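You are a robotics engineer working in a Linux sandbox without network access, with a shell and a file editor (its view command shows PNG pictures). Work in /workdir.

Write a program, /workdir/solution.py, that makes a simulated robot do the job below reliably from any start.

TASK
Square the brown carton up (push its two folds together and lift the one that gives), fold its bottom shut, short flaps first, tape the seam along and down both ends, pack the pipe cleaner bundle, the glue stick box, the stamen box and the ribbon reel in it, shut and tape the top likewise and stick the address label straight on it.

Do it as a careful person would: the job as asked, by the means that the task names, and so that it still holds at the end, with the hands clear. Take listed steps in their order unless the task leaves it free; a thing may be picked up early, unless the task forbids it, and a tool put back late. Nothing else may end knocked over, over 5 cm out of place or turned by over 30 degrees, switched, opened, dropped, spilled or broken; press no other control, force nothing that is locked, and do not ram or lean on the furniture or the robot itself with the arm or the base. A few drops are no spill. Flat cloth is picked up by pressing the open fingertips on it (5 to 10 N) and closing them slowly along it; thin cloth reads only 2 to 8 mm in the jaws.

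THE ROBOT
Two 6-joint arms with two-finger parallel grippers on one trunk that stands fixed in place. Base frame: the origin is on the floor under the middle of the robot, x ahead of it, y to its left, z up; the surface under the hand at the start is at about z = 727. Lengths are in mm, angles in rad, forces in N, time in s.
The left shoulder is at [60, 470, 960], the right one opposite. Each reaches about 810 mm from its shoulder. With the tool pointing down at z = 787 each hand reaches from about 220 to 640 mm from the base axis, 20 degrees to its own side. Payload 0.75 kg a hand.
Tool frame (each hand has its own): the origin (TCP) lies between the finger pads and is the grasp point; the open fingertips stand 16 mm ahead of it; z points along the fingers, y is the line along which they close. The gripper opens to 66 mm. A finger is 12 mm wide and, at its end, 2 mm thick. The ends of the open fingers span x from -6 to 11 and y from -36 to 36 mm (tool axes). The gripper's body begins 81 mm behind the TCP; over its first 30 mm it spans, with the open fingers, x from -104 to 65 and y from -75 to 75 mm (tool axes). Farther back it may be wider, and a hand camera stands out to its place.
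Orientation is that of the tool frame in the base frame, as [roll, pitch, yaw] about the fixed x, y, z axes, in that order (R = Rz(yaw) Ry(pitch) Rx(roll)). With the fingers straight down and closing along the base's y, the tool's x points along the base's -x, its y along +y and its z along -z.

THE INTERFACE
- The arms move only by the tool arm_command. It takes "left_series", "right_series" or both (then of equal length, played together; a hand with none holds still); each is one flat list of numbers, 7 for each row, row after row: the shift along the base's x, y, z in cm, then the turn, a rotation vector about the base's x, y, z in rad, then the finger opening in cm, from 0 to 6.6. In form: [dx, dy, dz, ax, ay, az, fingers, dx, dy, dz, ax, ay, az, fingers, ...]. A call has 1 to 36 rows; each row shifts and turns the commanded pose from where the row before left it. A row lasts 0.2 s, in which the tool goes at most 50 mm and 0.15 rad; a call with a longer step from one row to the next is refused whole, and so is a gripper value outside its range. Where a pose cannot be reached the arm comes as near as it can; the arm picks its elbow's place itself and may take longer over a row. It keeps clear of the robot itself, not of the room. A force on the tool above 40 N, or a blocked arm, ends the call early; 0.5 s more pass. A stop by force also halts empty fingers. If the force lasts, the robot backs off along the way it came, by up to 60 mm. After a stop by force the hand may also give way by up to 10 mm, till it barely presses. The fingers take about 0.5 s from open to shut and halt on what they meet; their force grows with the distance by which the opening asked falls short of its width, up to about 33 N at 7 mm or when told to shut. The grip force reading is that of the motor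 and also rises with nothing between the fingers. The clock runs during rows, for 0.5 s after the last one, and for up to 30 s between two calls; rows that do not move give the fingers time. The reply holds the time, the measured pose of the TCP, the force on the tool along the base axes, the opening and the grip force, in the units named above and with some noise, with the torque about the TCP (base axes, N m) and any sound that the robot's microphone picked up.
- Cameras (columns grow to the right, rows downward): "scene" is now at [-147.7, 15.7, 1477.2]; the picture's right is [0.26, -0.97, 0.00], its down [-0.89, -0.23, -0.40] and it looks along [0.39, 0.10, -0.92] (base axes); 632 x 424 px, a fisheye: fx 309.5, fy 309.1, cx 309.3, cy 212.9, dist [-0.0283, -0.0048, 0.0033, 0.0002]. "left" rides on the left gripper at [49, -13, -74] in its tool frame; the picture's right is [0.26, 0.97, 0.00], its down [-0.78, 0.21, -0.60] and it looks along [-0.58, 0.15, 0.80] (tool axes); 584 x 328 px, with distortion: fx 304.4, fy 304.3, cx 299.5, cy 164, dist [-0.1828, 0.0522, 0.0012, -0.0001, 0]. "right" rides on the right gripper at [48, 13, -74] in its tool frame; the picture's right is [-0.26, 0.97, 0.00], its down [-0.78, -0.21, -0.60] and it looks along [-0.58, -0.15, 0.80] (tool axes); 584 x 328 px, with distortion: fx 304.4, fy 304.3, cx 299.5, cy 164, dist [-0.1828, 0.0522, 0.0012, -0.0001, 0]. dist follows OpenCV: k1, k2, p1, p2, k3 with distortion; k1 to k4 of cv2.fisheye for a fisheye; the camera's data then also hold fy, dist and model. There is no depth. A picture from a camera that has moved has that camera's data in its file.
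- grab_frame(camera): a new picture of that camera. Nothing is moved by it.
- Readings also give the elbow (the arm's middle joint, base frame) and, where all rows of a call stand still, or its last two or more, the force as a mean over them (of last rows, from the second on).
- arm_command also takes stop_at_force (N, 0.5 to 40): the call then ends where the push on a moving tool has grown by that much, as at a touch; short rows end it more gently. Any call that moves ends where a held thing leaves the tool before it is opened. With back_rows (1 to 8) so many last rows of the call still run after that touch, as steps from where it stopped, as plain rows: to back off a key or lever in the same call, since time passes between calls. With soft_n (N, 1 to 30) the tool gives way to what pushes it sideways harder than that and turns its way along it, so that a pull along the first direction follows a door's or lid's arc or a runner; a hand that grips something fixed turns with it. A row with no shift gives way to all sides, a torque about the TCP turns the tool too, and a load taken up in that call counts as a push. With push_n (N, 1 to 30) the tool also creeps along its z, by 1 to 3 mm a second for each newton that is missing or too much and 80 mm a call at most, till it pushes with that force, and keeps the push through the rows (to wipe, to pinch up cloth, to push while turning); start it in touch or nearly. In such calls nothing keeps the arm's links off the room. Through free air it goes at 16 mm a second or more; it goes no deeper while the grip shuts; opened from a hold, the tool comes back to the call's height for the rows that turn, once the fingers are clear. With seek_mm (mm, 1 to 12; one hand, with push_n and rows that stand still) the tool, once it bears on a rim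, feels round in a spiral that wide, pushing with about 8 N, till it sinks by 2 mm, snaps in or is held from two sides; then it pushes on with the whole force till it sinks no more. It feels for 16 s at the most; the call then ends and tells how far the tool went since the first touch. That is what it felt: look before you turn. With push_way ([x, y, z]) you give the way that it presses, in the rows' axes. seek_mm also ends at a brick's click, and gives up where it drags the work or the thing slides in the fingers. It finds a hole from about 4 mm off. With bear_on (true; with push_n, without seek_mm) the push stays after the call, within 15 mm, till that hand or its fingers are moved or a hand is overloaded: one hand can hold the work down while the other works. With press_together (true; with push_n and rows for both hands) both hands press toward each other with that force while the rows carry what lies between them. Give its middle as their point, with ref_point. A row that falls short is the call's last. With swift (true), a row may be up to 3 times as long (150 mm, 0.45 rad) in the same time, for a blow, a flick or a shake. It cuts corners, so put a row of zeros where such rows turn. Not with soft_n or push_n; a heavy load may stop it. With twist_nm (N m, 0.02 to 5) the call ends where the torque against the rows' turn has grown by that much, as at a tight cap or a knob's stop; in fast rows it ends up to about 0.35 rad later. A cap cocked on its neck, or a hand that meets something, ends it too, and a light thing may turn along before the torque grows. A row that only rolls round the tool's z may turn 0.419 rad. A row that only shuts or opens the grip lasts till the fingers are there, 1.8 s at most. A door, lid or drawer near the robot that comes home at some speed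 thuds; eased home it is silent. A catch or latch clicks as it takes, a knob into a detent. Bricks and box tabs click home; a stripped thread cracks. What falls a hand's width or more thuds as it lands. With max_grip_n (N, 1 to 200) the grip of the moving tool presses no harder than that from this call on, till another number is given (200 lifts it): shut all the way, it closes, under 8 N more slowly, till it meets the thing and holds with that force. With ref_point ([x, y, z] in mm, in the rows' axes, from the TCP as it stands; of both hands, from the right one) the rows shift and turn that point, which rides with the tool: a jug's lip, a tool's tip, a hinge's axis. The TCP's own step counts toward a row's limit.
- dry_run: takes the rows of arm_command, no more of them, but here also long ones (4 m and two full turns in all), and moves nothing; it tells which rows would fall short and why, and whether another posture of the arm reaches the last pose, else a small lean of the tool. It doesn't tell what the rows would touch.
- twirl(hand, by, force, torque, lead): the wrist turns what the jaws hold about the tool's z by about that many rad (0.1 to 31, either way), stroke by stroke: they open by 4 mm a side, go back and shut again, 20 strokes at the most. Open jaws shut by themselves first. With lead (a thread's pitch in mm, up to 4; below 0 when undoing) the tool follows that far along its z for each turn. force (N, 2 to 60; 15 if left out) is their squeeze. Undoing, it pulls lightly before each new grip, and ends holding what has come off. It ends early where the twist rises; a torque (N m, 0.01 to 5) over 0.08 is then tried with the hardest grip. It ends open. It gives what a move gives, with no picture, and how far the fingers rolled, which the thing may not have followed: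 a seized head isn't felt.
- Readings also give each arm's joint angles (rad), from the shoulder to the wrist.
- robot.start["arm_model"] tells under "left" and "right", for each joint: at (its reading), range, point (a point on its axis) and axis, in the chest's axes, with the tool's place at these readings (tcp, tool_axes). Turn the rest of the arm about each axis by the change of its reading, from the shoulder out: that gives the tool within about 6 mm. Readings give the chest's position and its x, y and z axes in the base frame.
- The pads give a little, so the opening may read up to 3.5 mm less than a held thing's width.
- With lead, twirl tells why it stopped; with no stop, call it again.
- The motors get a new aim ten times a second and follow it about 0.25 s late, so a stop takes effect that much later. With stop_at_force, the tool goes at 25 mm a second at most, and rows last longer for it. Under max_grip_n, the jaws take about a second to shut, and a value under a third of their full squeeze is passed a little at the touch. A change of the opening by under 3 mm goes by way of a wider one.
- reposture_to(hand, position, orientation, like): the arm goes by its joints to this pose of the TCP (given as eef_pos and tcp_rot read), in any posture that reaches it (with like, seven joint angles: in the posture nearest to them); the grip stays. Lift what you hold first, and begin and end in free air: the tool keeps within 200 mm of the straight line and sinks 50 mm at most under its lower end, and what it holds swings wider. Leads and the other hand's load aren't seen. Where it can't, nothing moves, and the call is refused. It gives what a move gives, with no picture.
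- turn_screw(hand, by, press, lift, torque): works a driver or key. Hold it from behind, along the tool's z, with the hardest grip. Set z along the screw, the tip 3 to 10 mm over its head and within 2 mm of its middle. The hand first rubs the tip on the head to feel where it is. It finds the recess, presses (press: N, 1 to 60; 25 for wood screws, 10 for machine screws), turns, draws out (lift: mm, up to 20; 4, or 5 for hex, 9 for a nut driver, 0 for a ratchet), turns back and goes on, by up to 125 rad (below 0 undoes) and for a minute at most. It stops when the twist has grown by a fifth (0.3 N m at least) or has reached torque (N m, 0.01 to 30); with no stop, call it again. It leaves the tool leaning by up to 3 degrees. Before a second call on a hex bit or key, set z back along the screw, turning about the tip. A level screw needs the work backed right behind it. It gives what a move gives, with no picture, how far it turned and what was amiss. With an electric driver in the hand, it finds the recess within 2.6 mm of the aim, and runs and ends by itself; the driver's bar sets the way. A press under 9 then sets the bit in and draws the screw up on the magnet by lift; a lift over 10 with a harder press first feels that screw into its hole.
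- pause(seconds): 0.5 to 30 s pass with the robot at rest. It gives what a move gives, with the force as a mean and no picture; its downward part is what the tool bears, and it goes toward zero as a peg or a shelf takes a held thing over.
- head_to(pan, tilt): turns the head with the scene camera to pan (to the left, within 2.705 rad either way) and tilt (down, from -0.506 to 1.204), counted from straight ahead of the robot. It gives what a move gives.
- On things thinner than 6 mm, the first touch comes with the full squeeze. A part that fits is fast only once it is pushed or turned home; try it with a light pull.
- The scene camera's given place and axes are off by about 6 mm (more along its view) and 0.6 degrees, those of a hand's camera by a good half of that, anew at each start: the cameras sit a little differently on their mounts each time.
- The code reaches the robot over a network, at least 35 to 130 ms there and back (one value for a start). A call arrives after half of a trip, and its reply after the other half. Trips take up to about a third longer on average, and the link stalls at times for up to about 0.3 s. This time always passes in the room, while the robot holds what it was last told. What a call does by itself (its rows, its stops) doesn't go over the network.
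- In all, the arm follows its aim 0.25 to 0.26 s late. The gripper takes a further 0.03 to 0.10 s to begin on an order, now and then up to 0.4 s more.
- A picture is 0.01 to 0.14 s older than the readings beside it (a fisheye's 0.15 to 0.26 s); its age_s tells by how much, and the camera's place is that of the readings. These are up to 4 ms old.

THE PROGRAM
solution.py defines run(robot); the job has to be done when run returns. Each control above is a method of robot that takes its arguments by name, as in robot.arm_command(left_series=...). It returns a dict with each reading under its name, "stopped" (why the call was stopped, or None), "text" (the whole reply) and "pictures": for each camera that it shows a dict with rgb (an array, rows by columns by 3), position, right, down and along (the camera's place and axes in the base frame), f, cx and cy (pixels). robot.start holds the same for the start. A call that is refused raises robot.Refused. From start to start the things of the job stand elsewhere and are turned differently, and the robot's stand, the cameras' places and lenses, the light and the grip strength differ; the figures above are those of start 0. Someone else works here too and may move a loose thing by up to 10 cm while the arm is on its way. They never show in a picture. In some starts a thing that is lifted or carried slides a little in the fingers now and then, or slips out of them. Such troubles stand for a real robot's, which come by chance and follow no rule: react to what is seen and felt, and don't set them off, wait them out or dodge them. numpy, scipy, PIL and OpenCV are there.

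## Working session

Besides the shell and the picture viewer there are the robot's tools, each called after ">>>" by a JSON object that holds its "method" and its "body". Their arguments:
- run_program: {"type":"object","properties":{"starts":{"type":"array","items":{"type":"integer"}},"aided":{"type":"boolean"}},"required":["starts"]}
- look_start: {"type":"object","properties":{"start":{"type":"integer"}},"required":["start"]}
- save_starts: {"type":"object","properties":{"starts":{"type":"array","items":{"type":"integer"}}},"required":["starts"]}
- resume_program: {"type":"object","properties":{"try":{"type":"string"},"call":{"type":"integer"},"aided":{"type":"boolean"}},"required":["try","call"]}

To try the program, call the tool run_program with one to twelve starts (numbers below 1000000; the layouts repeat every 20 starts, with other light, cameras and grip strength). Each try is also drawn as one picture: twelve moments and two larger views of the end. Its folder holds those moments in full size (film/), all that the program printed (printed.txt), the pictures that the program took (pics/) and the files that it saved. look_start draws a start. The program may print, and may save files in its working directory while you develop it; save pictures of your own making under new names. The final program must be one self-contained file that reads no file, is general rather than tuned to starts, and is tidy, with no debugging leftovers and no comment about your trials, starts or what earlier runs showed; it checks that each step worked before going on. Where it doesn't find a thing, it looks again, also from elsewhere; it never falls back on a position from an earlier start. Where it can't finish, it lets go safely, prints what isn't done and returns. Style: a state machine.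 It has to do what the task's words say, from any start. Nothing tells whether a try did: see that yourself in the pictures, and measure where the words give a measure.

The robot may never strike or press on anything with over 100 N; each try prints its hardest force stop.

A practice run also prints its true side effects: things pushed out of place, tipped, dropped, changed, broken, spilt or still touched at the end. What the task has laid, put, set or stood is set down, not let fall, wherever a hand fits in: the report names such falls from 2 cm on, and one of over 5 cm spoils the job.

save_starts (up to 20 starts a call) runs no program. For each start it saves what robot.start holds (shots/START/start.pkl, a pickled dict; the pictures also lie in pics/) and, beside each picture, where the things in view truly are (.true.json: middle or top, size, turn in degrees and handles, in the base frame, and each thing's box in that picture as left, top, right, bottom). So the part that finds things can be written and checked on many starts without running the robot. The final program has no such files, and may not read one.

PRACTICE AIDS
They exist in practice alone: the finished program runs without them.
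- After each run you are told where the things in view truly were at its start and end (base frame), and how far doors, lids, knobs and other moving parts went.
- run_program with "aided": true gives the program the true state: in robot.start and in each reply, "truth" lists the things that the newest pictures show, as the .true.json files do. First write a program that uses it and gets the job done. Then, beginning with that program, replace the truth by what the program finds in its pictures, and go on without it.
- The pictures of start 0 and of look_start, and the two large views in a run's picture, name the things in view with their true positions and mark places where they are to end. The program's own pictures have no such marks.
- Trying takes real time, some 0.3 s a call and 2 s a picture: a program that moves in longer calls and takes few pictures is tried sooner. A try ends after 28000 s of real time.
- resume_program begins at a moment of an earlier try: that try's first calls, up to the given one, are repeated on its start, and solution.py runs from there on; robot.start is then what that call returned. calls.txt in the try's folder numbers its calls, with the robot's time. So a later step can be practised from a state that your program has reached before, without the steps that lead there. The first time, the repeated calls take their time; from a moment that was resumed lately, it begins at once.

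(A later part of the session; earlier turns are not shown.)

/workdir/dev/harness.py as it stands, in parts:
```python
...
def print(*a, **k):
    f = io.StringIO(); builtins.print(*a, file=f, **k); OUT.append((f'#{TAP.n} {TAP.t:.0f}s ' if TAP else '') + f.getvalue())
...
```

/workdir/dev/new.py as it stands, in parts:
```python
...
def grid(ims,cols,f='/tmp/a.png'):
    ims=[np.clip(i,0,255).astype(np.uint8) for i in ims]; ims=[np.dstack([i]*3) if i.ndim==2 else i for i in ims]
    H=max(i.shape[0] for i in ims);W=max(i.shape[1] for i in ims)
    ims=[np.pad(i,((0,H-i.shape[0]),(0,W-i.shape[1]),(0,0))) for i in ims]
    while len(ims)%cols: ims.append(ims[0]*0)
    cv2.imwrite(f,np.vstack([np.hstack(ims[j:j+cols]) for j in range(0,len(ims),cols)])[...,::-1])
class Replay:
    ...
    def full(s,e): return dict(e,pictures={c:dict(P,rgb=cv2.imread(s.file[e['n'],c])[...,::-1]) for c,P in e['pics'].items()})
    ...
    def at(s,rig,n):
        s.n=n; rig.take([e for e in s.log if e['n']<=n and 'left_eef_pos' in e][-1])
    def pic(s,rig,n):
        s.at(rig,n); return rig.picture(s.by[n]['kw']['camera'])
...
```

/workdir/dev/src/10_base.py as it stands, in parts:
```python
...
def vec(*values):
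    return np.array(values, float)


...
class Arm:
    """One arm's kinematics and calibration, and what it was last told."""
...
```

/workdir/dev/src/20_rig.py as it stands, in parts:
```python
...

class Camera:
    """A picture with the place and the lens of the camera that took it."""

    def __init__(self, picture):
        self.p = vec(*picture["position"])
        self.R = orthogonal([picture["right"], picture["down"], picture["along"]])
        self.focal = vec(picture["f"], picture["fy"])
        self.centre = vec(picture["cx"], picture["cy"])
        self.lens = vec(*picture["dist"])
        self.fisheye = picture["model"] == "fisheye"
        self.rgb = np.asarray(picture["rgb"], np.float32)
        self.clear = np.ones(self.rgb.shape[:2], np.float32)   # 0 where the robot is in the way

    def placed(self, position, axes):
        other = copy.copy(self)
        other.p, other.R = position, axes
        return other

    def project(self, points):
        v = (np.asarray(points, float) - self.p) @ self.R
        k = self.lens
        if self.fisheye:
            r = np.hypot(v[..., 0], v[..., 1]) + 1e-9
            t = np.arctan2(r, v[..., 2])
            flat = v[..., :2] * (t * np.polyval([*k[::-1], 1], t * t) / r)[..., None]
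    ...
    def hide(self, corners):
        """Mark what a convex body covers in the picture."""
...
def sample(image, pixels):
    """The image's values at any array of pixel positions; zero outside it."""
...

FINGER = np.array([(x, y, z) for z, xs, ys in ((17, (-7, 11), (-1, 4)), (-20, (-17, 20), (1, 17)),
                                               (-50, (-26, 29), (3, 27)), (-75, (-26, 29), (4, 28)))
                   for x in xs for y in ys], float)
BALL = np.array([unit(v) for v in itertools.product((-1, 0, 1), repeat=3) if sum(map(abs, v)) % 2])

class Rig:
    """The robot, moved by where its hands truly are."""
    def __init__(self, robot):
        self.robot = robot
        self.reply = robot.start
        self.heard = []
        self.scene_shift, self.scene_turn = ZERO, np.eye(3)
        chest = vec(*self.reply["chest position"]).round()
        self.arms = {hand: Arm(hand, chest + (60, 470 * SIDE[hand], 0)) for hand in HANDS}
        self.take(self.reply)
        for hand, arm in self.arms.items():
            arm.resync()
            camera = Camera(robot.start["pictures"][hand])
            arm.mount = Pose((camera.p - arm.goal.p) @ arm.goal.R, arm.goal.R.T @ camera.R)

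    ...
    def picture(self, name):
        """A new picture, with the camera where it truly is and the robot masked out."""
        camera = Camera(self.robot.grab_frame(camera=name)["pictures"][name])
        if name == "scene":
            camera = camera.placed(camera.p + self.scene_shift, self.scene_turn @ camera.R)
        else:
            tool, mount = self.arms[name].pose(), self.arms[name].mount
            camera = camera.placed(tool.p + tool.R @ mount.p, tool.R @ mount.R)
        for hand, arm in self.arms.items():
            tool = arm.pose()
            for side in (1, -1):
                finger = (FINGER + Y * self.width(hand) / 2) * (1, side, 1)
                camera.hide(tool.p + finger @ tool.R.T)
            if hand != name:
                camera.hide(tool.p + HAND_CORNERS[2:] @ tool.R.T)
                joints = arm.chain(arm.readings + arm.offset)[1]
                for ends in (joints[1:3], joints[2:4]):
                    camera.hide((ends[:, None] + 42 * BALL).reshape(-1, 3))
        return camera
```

View /tmp/a.png

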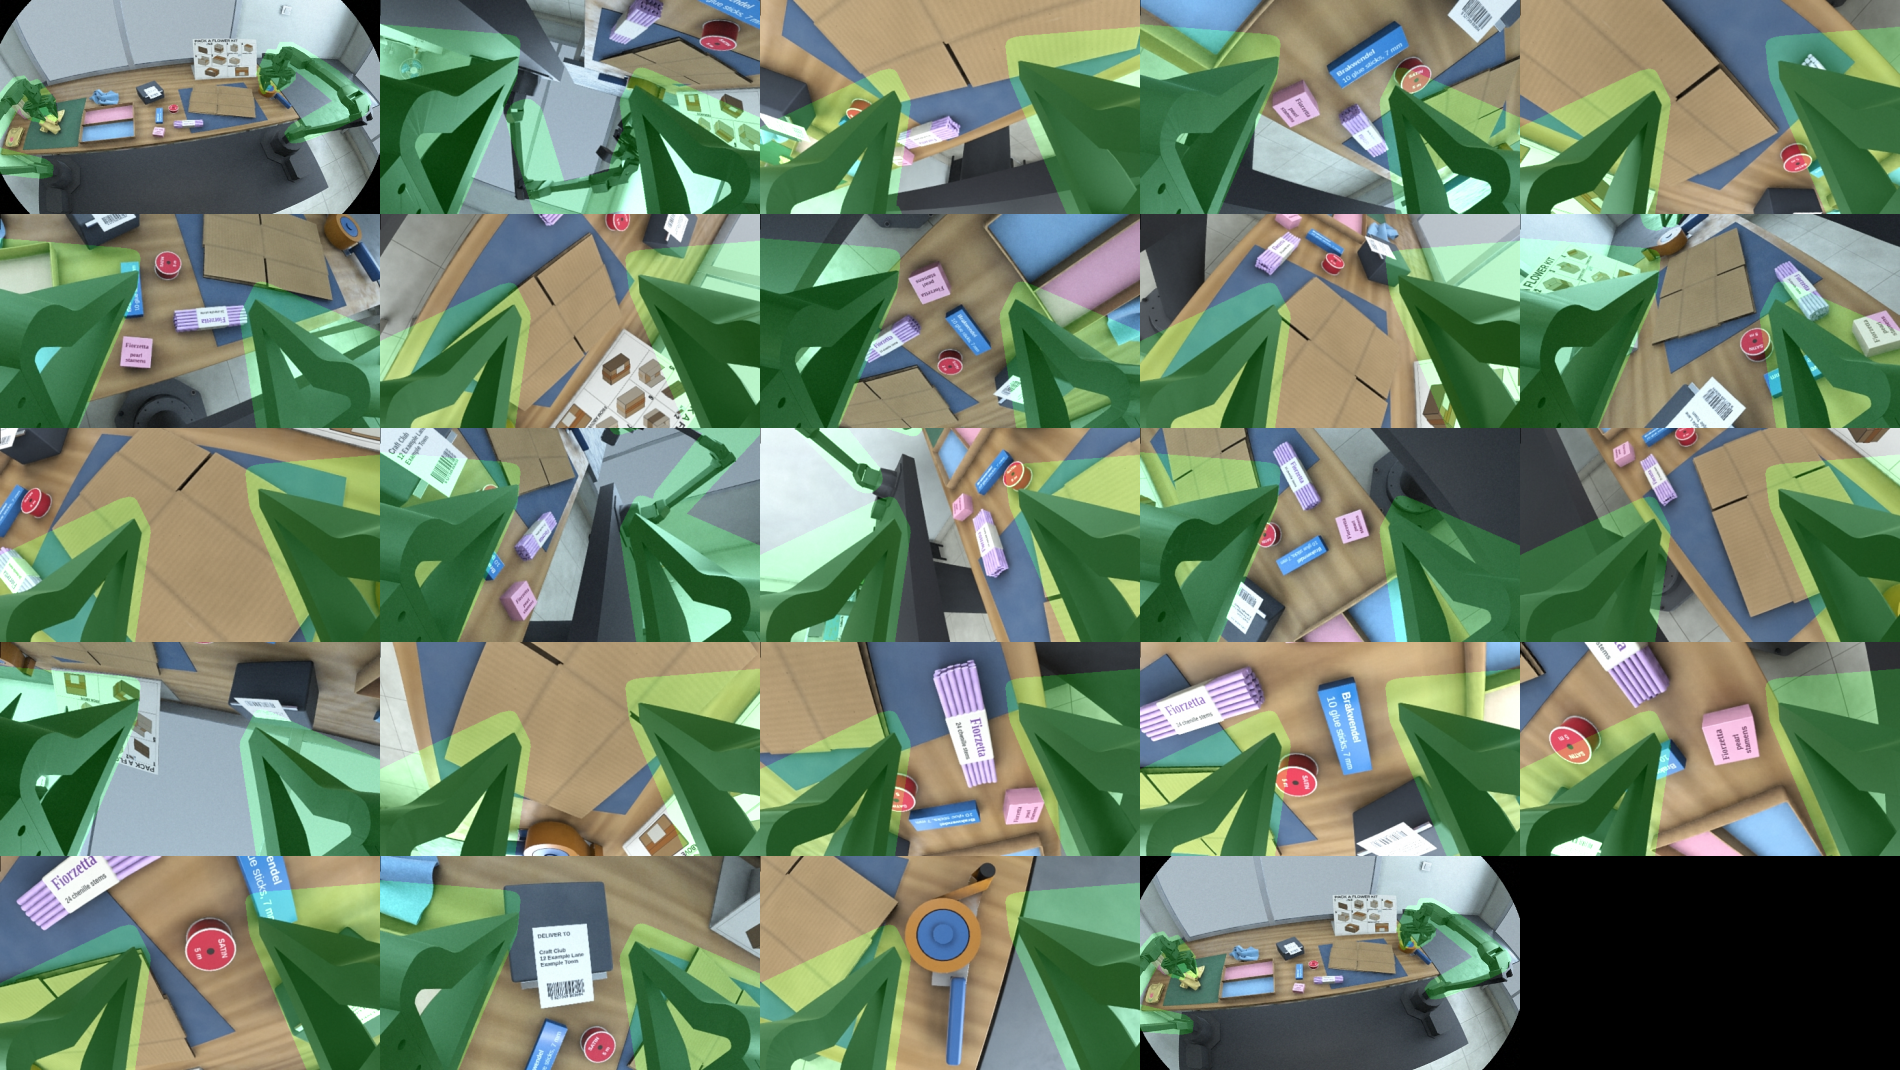

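```bash
cd /workdir; cat > /tmp/t.py <<'E'
exec(open('/workdir/dev/new.py').read())
ims=[]
for st in (0,1,2,4,5,7,8,9,13,14):
    r=Replay(f'033_start{st}'); rig=Rig(r); cam=r.pic(rig,3)
    xs=np.arange(760,120,-2.); ys=np.arange(520,-780,-2.)
    G=np.stack([*np.meshgrid(xs,ys,indexing='ij'),np.full((len(xs),len(ys)),740)],-1)
    ims.append(sample(cam.rgb,cam.project(G)))
grid(ims[:9],3)
E
python3 /tmp/t.py
```

```text
(no output)
```

View /tmp/a.png

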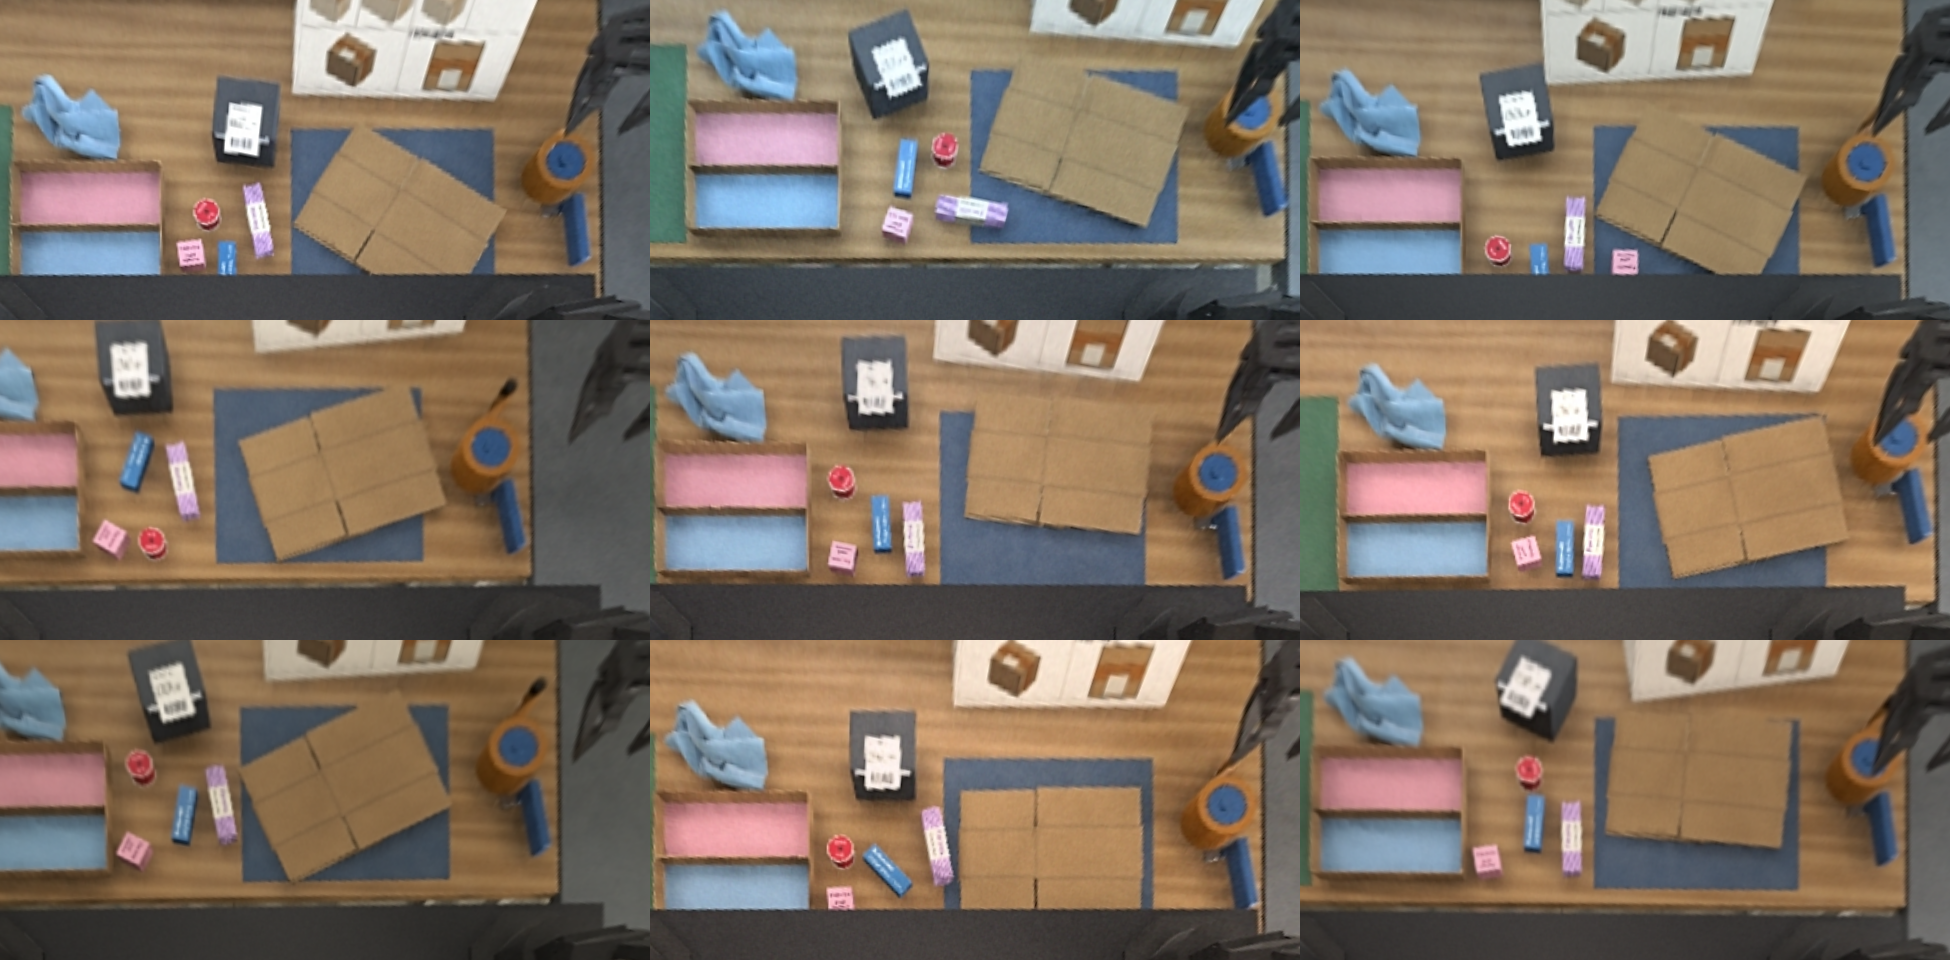

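```bash
cd /workdir; cat > /tmp/t.py <<'E'
exec(open('/workdir/dev/new.py').read())
np.set_printoptions(precision=2)
H={c:np.zeros((400,500)) for c in('scene','hand')}; C={c:np.zeros((400,500,3)) for c in H}
for st in (0,1,2,4,5,7,8,9,13,14):
    r=Replay(f'033_start{st}'); rig=Rig(r); med={}
    for n,c in r.frames:
        cam=r.pic(rig,n); im=cv2.GaussianBlur(cam.rgb,(0,0),.8)
        if c=='scene':
            G=np.stack([*np.meshgrid(np.arange(220,680,2.),np.arange(-700,330,2.),indexing='ij')],-1); G=np.dstack([G,G[...,0]*0+740]); u=cam.project(G); im=sample(im,u); ok=sample(cam.clear,u)>.5
        else: ok=cam.clear>.5
        im=im[ok]; L=np.log(im+8); a=L[:,0]-L[:,1]; b=L[:,2]-L[:,1]
        br=(a-b>.3)&(a-b<1.0)&(b<-.15); m=vec(np.median(a[br]),np.median(b[br]),np.median(L[br,1])); med.setdefault(c,[]).append(m)
        k='scene' if c=='scene' else 'hand'; i=np.clip((150-b*160).astype(int),0,399); j=np.clip((230+a*160).astype(int),0,499)
        np.add.at(H[k],(i,j),1); np.add.at(C[k],(i,j),im)
    print(st,*[f'{c} {np.median(v,0)} {np.std(v,0)}' for c,v in med.items()])
ims=[]
for k in H:
    im=C[k]/(H[k][...,None]+1e-9); im=im/(im.max(2,keepdims=True)+1)*255*np.clip(np.log1p(H[k])/np.log(300 if k=='scene' else 5000),0,1)[...,None]; im[150%40::40]+=40; im[:,230%40::40]+=40; im[150]+=80; im[:,230]+=80; ims.append(im)
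grid([cv2.resize(i,None,fx=1.5,fy=1.5) for i in ims],2)
E
python3 /tmp/t.py
```

```text
0 scene [ 0.19 -0.29  4.91] [0. 0. 0.] left [ 0.19 -0.26  4.93] [0.01 0.01 0.08] right [ 0.21 -0.3   4.93] [0.01 0.02 0.12]
1 scene [ 0.11 -0.24  5.01] [0. 0. 0.] left [ 0.09 -0.24  4.91] [0.01 0.01 0.13] right [ 0.13 -0.26  5.06] [0.01 0.01 0.03]
2 scene [ 0.15 -0.28  4.91] [0. 0. 0.] left [ 0.16 -0.28  5.02] [0.01 0.01 0.04] right [ 0.21 -0.34  5.  ] [0.   0.02 0.05]
4 scene [ 0.23 -0.35  4.84] [0. 0. 0.] left [ 0.23 -0.37  5.01] [0.01 0.02 0.07] right [ 0.17 -0.31  4.98] [0.   0.   0.06]
5 scene [ 0.23 -0.32  4.93] [0. 0. 0.] left [ 0.22 -0.29  5.09] [0.01 0.01 0.06] right [ 0.21 -0.3   5.03] [0.01 0.01 0.08]
7 scene [ 0.24 -0.34  4.96] [0. 0. 0.] left [ 0.19 -0.3   4.93] [0.01 0.02 0.07] right [ 0.17 -0.31  5.12] [0.01 0.01 0.05]
8 scene [ 0.24 -0.37  4.69] [0. 0. 0.] left [ 0.18 -0.34  4.94] [0.01 0.01 0.06] right [ 0.21 -0.37  4.98] [0.   0.   0.05]
9 scene [ 0.26 -0.35  4.95] [0. 0. 0.] left [ 0.22 -0.33  4.93] [0.01 0.03 0.06] right [ 0.21 -0.34  4.96] [0.01 0.01 0.11]
13 scene [ 0.25 -0.35  4.8 ] [0. 0. 0.] left [ 0.22 -0.35  4.97] [0.01 0.02 0.04] right [ 0.15 -0.3   4.97] [0.   0.01 0.03]
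14 scene [ 0.22 -0.29  4.79] [0. 0. 0.] left [ 0.19 -0.27  4.84] [0.01 0.02 0.06] right [ 0.21 -0.28  4.87] [0.01 0.   0.09]
```

View /tmp/a.png

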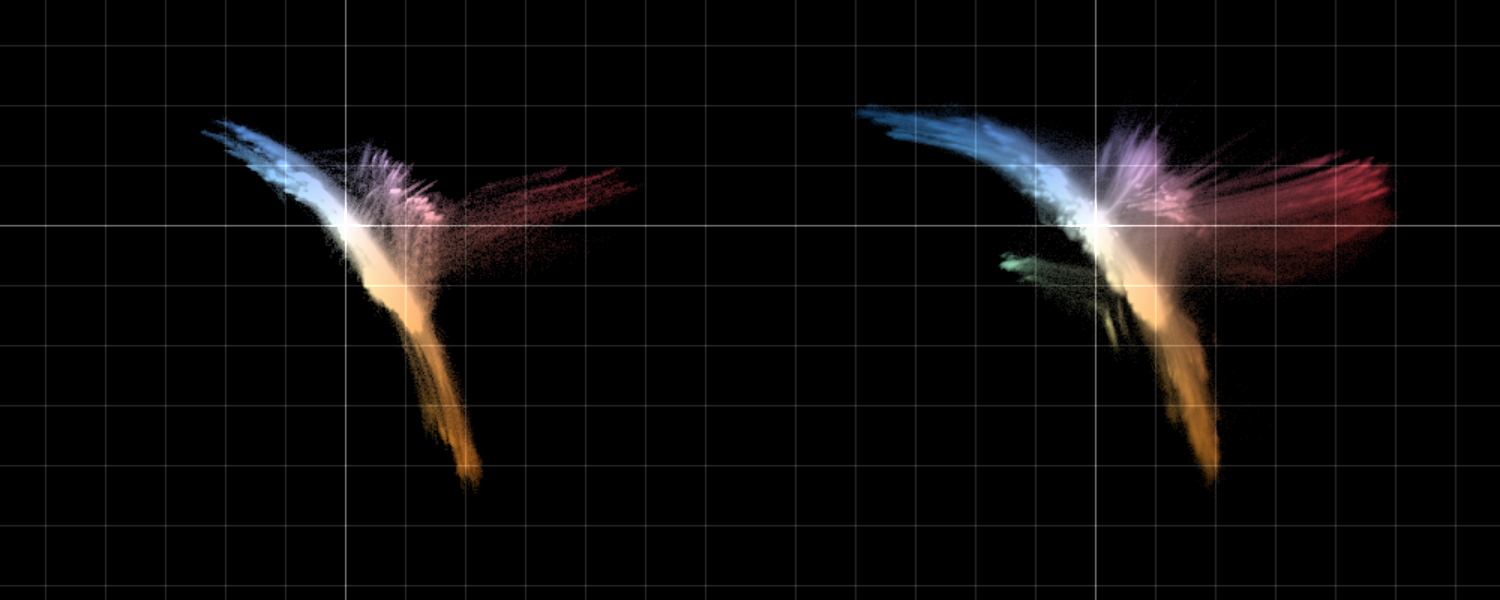

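```bash
cd /workdir/dev; python3 - <<'E'
s=open('src/20_rig.py').read()
s=s.replace('''class Camera:
    """A picture with''','''# Colours as log(red / green), log(blue / green) and log(green / the table's green).
PALETTE = [("brown", 0.2, -0.32, 0.0), ("brown", 0.2, -0.28, -0.7), ("orange", 0.42, -0.78, -0.2),
           ("slate", -0.22, 0.21, -0.4), ("blue", -0.42, 0.34, -0.2), ("blue", -0.8, 0.42, -0.2),
           ("pale", -0.2, 0.16, 0.35), ("lilac", 0.11, 0.24, 0.1), ("pink", 0.27, 0.11, 0.1),
           ("red", 0.8, 0.1, -0.7), ("white", 0.0, 0.0, 0.5), ("dark", -0.04, 0.04, -0.6),
           ("green", -0.3, -0.15, -0.3)]


class Camera:
    """A picture with''')
s=s.replace('''# 0 where the robot is in the way
''','''# 0 where the robot is in the way
        logs = np.log(cv2.GaussianBlur(self.rgb, (0, 0), 0.7) + 8)
        tint = np.dstack([logs[..., 0] - logs[..., 1], logs[..., 2] - logs[..., 1], logs[..., 1]])
        brown = (abs(tint[..., 0] - 0.2) < 0.13) & (abs(tint[..., 1] + 0.32) < 0.14)
        usual = np.median(tint[brown], axis=0) if brown.mean() > 0.03 else vec(0.2, -0.32, 4.9)
        self.tint = (tint - usual + PALETTE[0][1:]).astype(np.float32)
        self.classes = np.argmin([((self.tint - entry[1:]) ** 2) @ (1, 1, 0.03)
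                                  for entry in PALETTE], axis=0)

    def colour(self, names):
        """1 where the picture has one of these colours, else 0."""
        return np.float32([entry[0] in names.split() for entry in PALETTE])[self.classes] * self.clear
''')
s=s.replace('''((17, (-7, 11), (-1, 4)), (-20, (-17, 20), (1, 17)),
                                               (-50, (-26, 29), (3, 27)), (-75, (-26, 29), (4, 28)))
                   for x in xs for y in ys], float)''','''((17, (-7, 11), (-1, 4)), (-20, (-17, 20), (1, 17)),
                                               (-50, (-26, 29), (3, 27)), (-75, (-26, 29), (4, 28)))
                   for x in xs for y in ys], float)
PLATFORM = np.array(list(itertools.product((-100, 168), (-600, 600), (-127,))), float)''')
s=s.replace('''        chest = vec(*self.reply["chest position"]).round()
        self.arms = {hand: Arm(hand, chest + (60''','''        self.chest = vec(*self.reply["chest position"]).round()
        self.arms = {hand: Arm(hand, self.chest + (60''')
s=s.replace('''tool.R @ mount.R)
        for hand''','''tool.R @ mount.R)
        camera.hide(self.chest + PLATFORM)
        for hand''')
open('src/20_rig.py','w').write(s)
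E
cat >> new.py <<'E'
COL=dict(brown=(150,110,70),orange=(255,140,0),slate=(60,80,120),blue=(0,90,255),pale=(150,220,255),lilac=(170,90,255),pink=(255,130,190),red=(255,0,0),white=(255,255,255),dark=(40,40,40),green=(0,150,0))
def classes(cam): return np.array([COL[e[0]] for e in PALETTE])[cam.classes]*(.5+.5*cam.clear[...,None])
E
cat > /tmp/t.py <<'E'
exec(open('/workdir/dev/new.py').read())
ims=[]
for st,k in ((0,18),(1,19),(8,22),(9,5)):
    r=Replay(f'033_start{st}'); rig=Rig(r); cam=r.pic(rig,3)
    ims.append(cv2.resize(classes(cam)[130:294,180:472],None,fx=2,fy=2,interpolation=0))
    cam=r.pic(rig,r.frames[k][0]); ims+=[cam.rgb,classes(cam)]
grid(ims,3)
E
python3 /tmp/t.py
```

```text
(no output)
```

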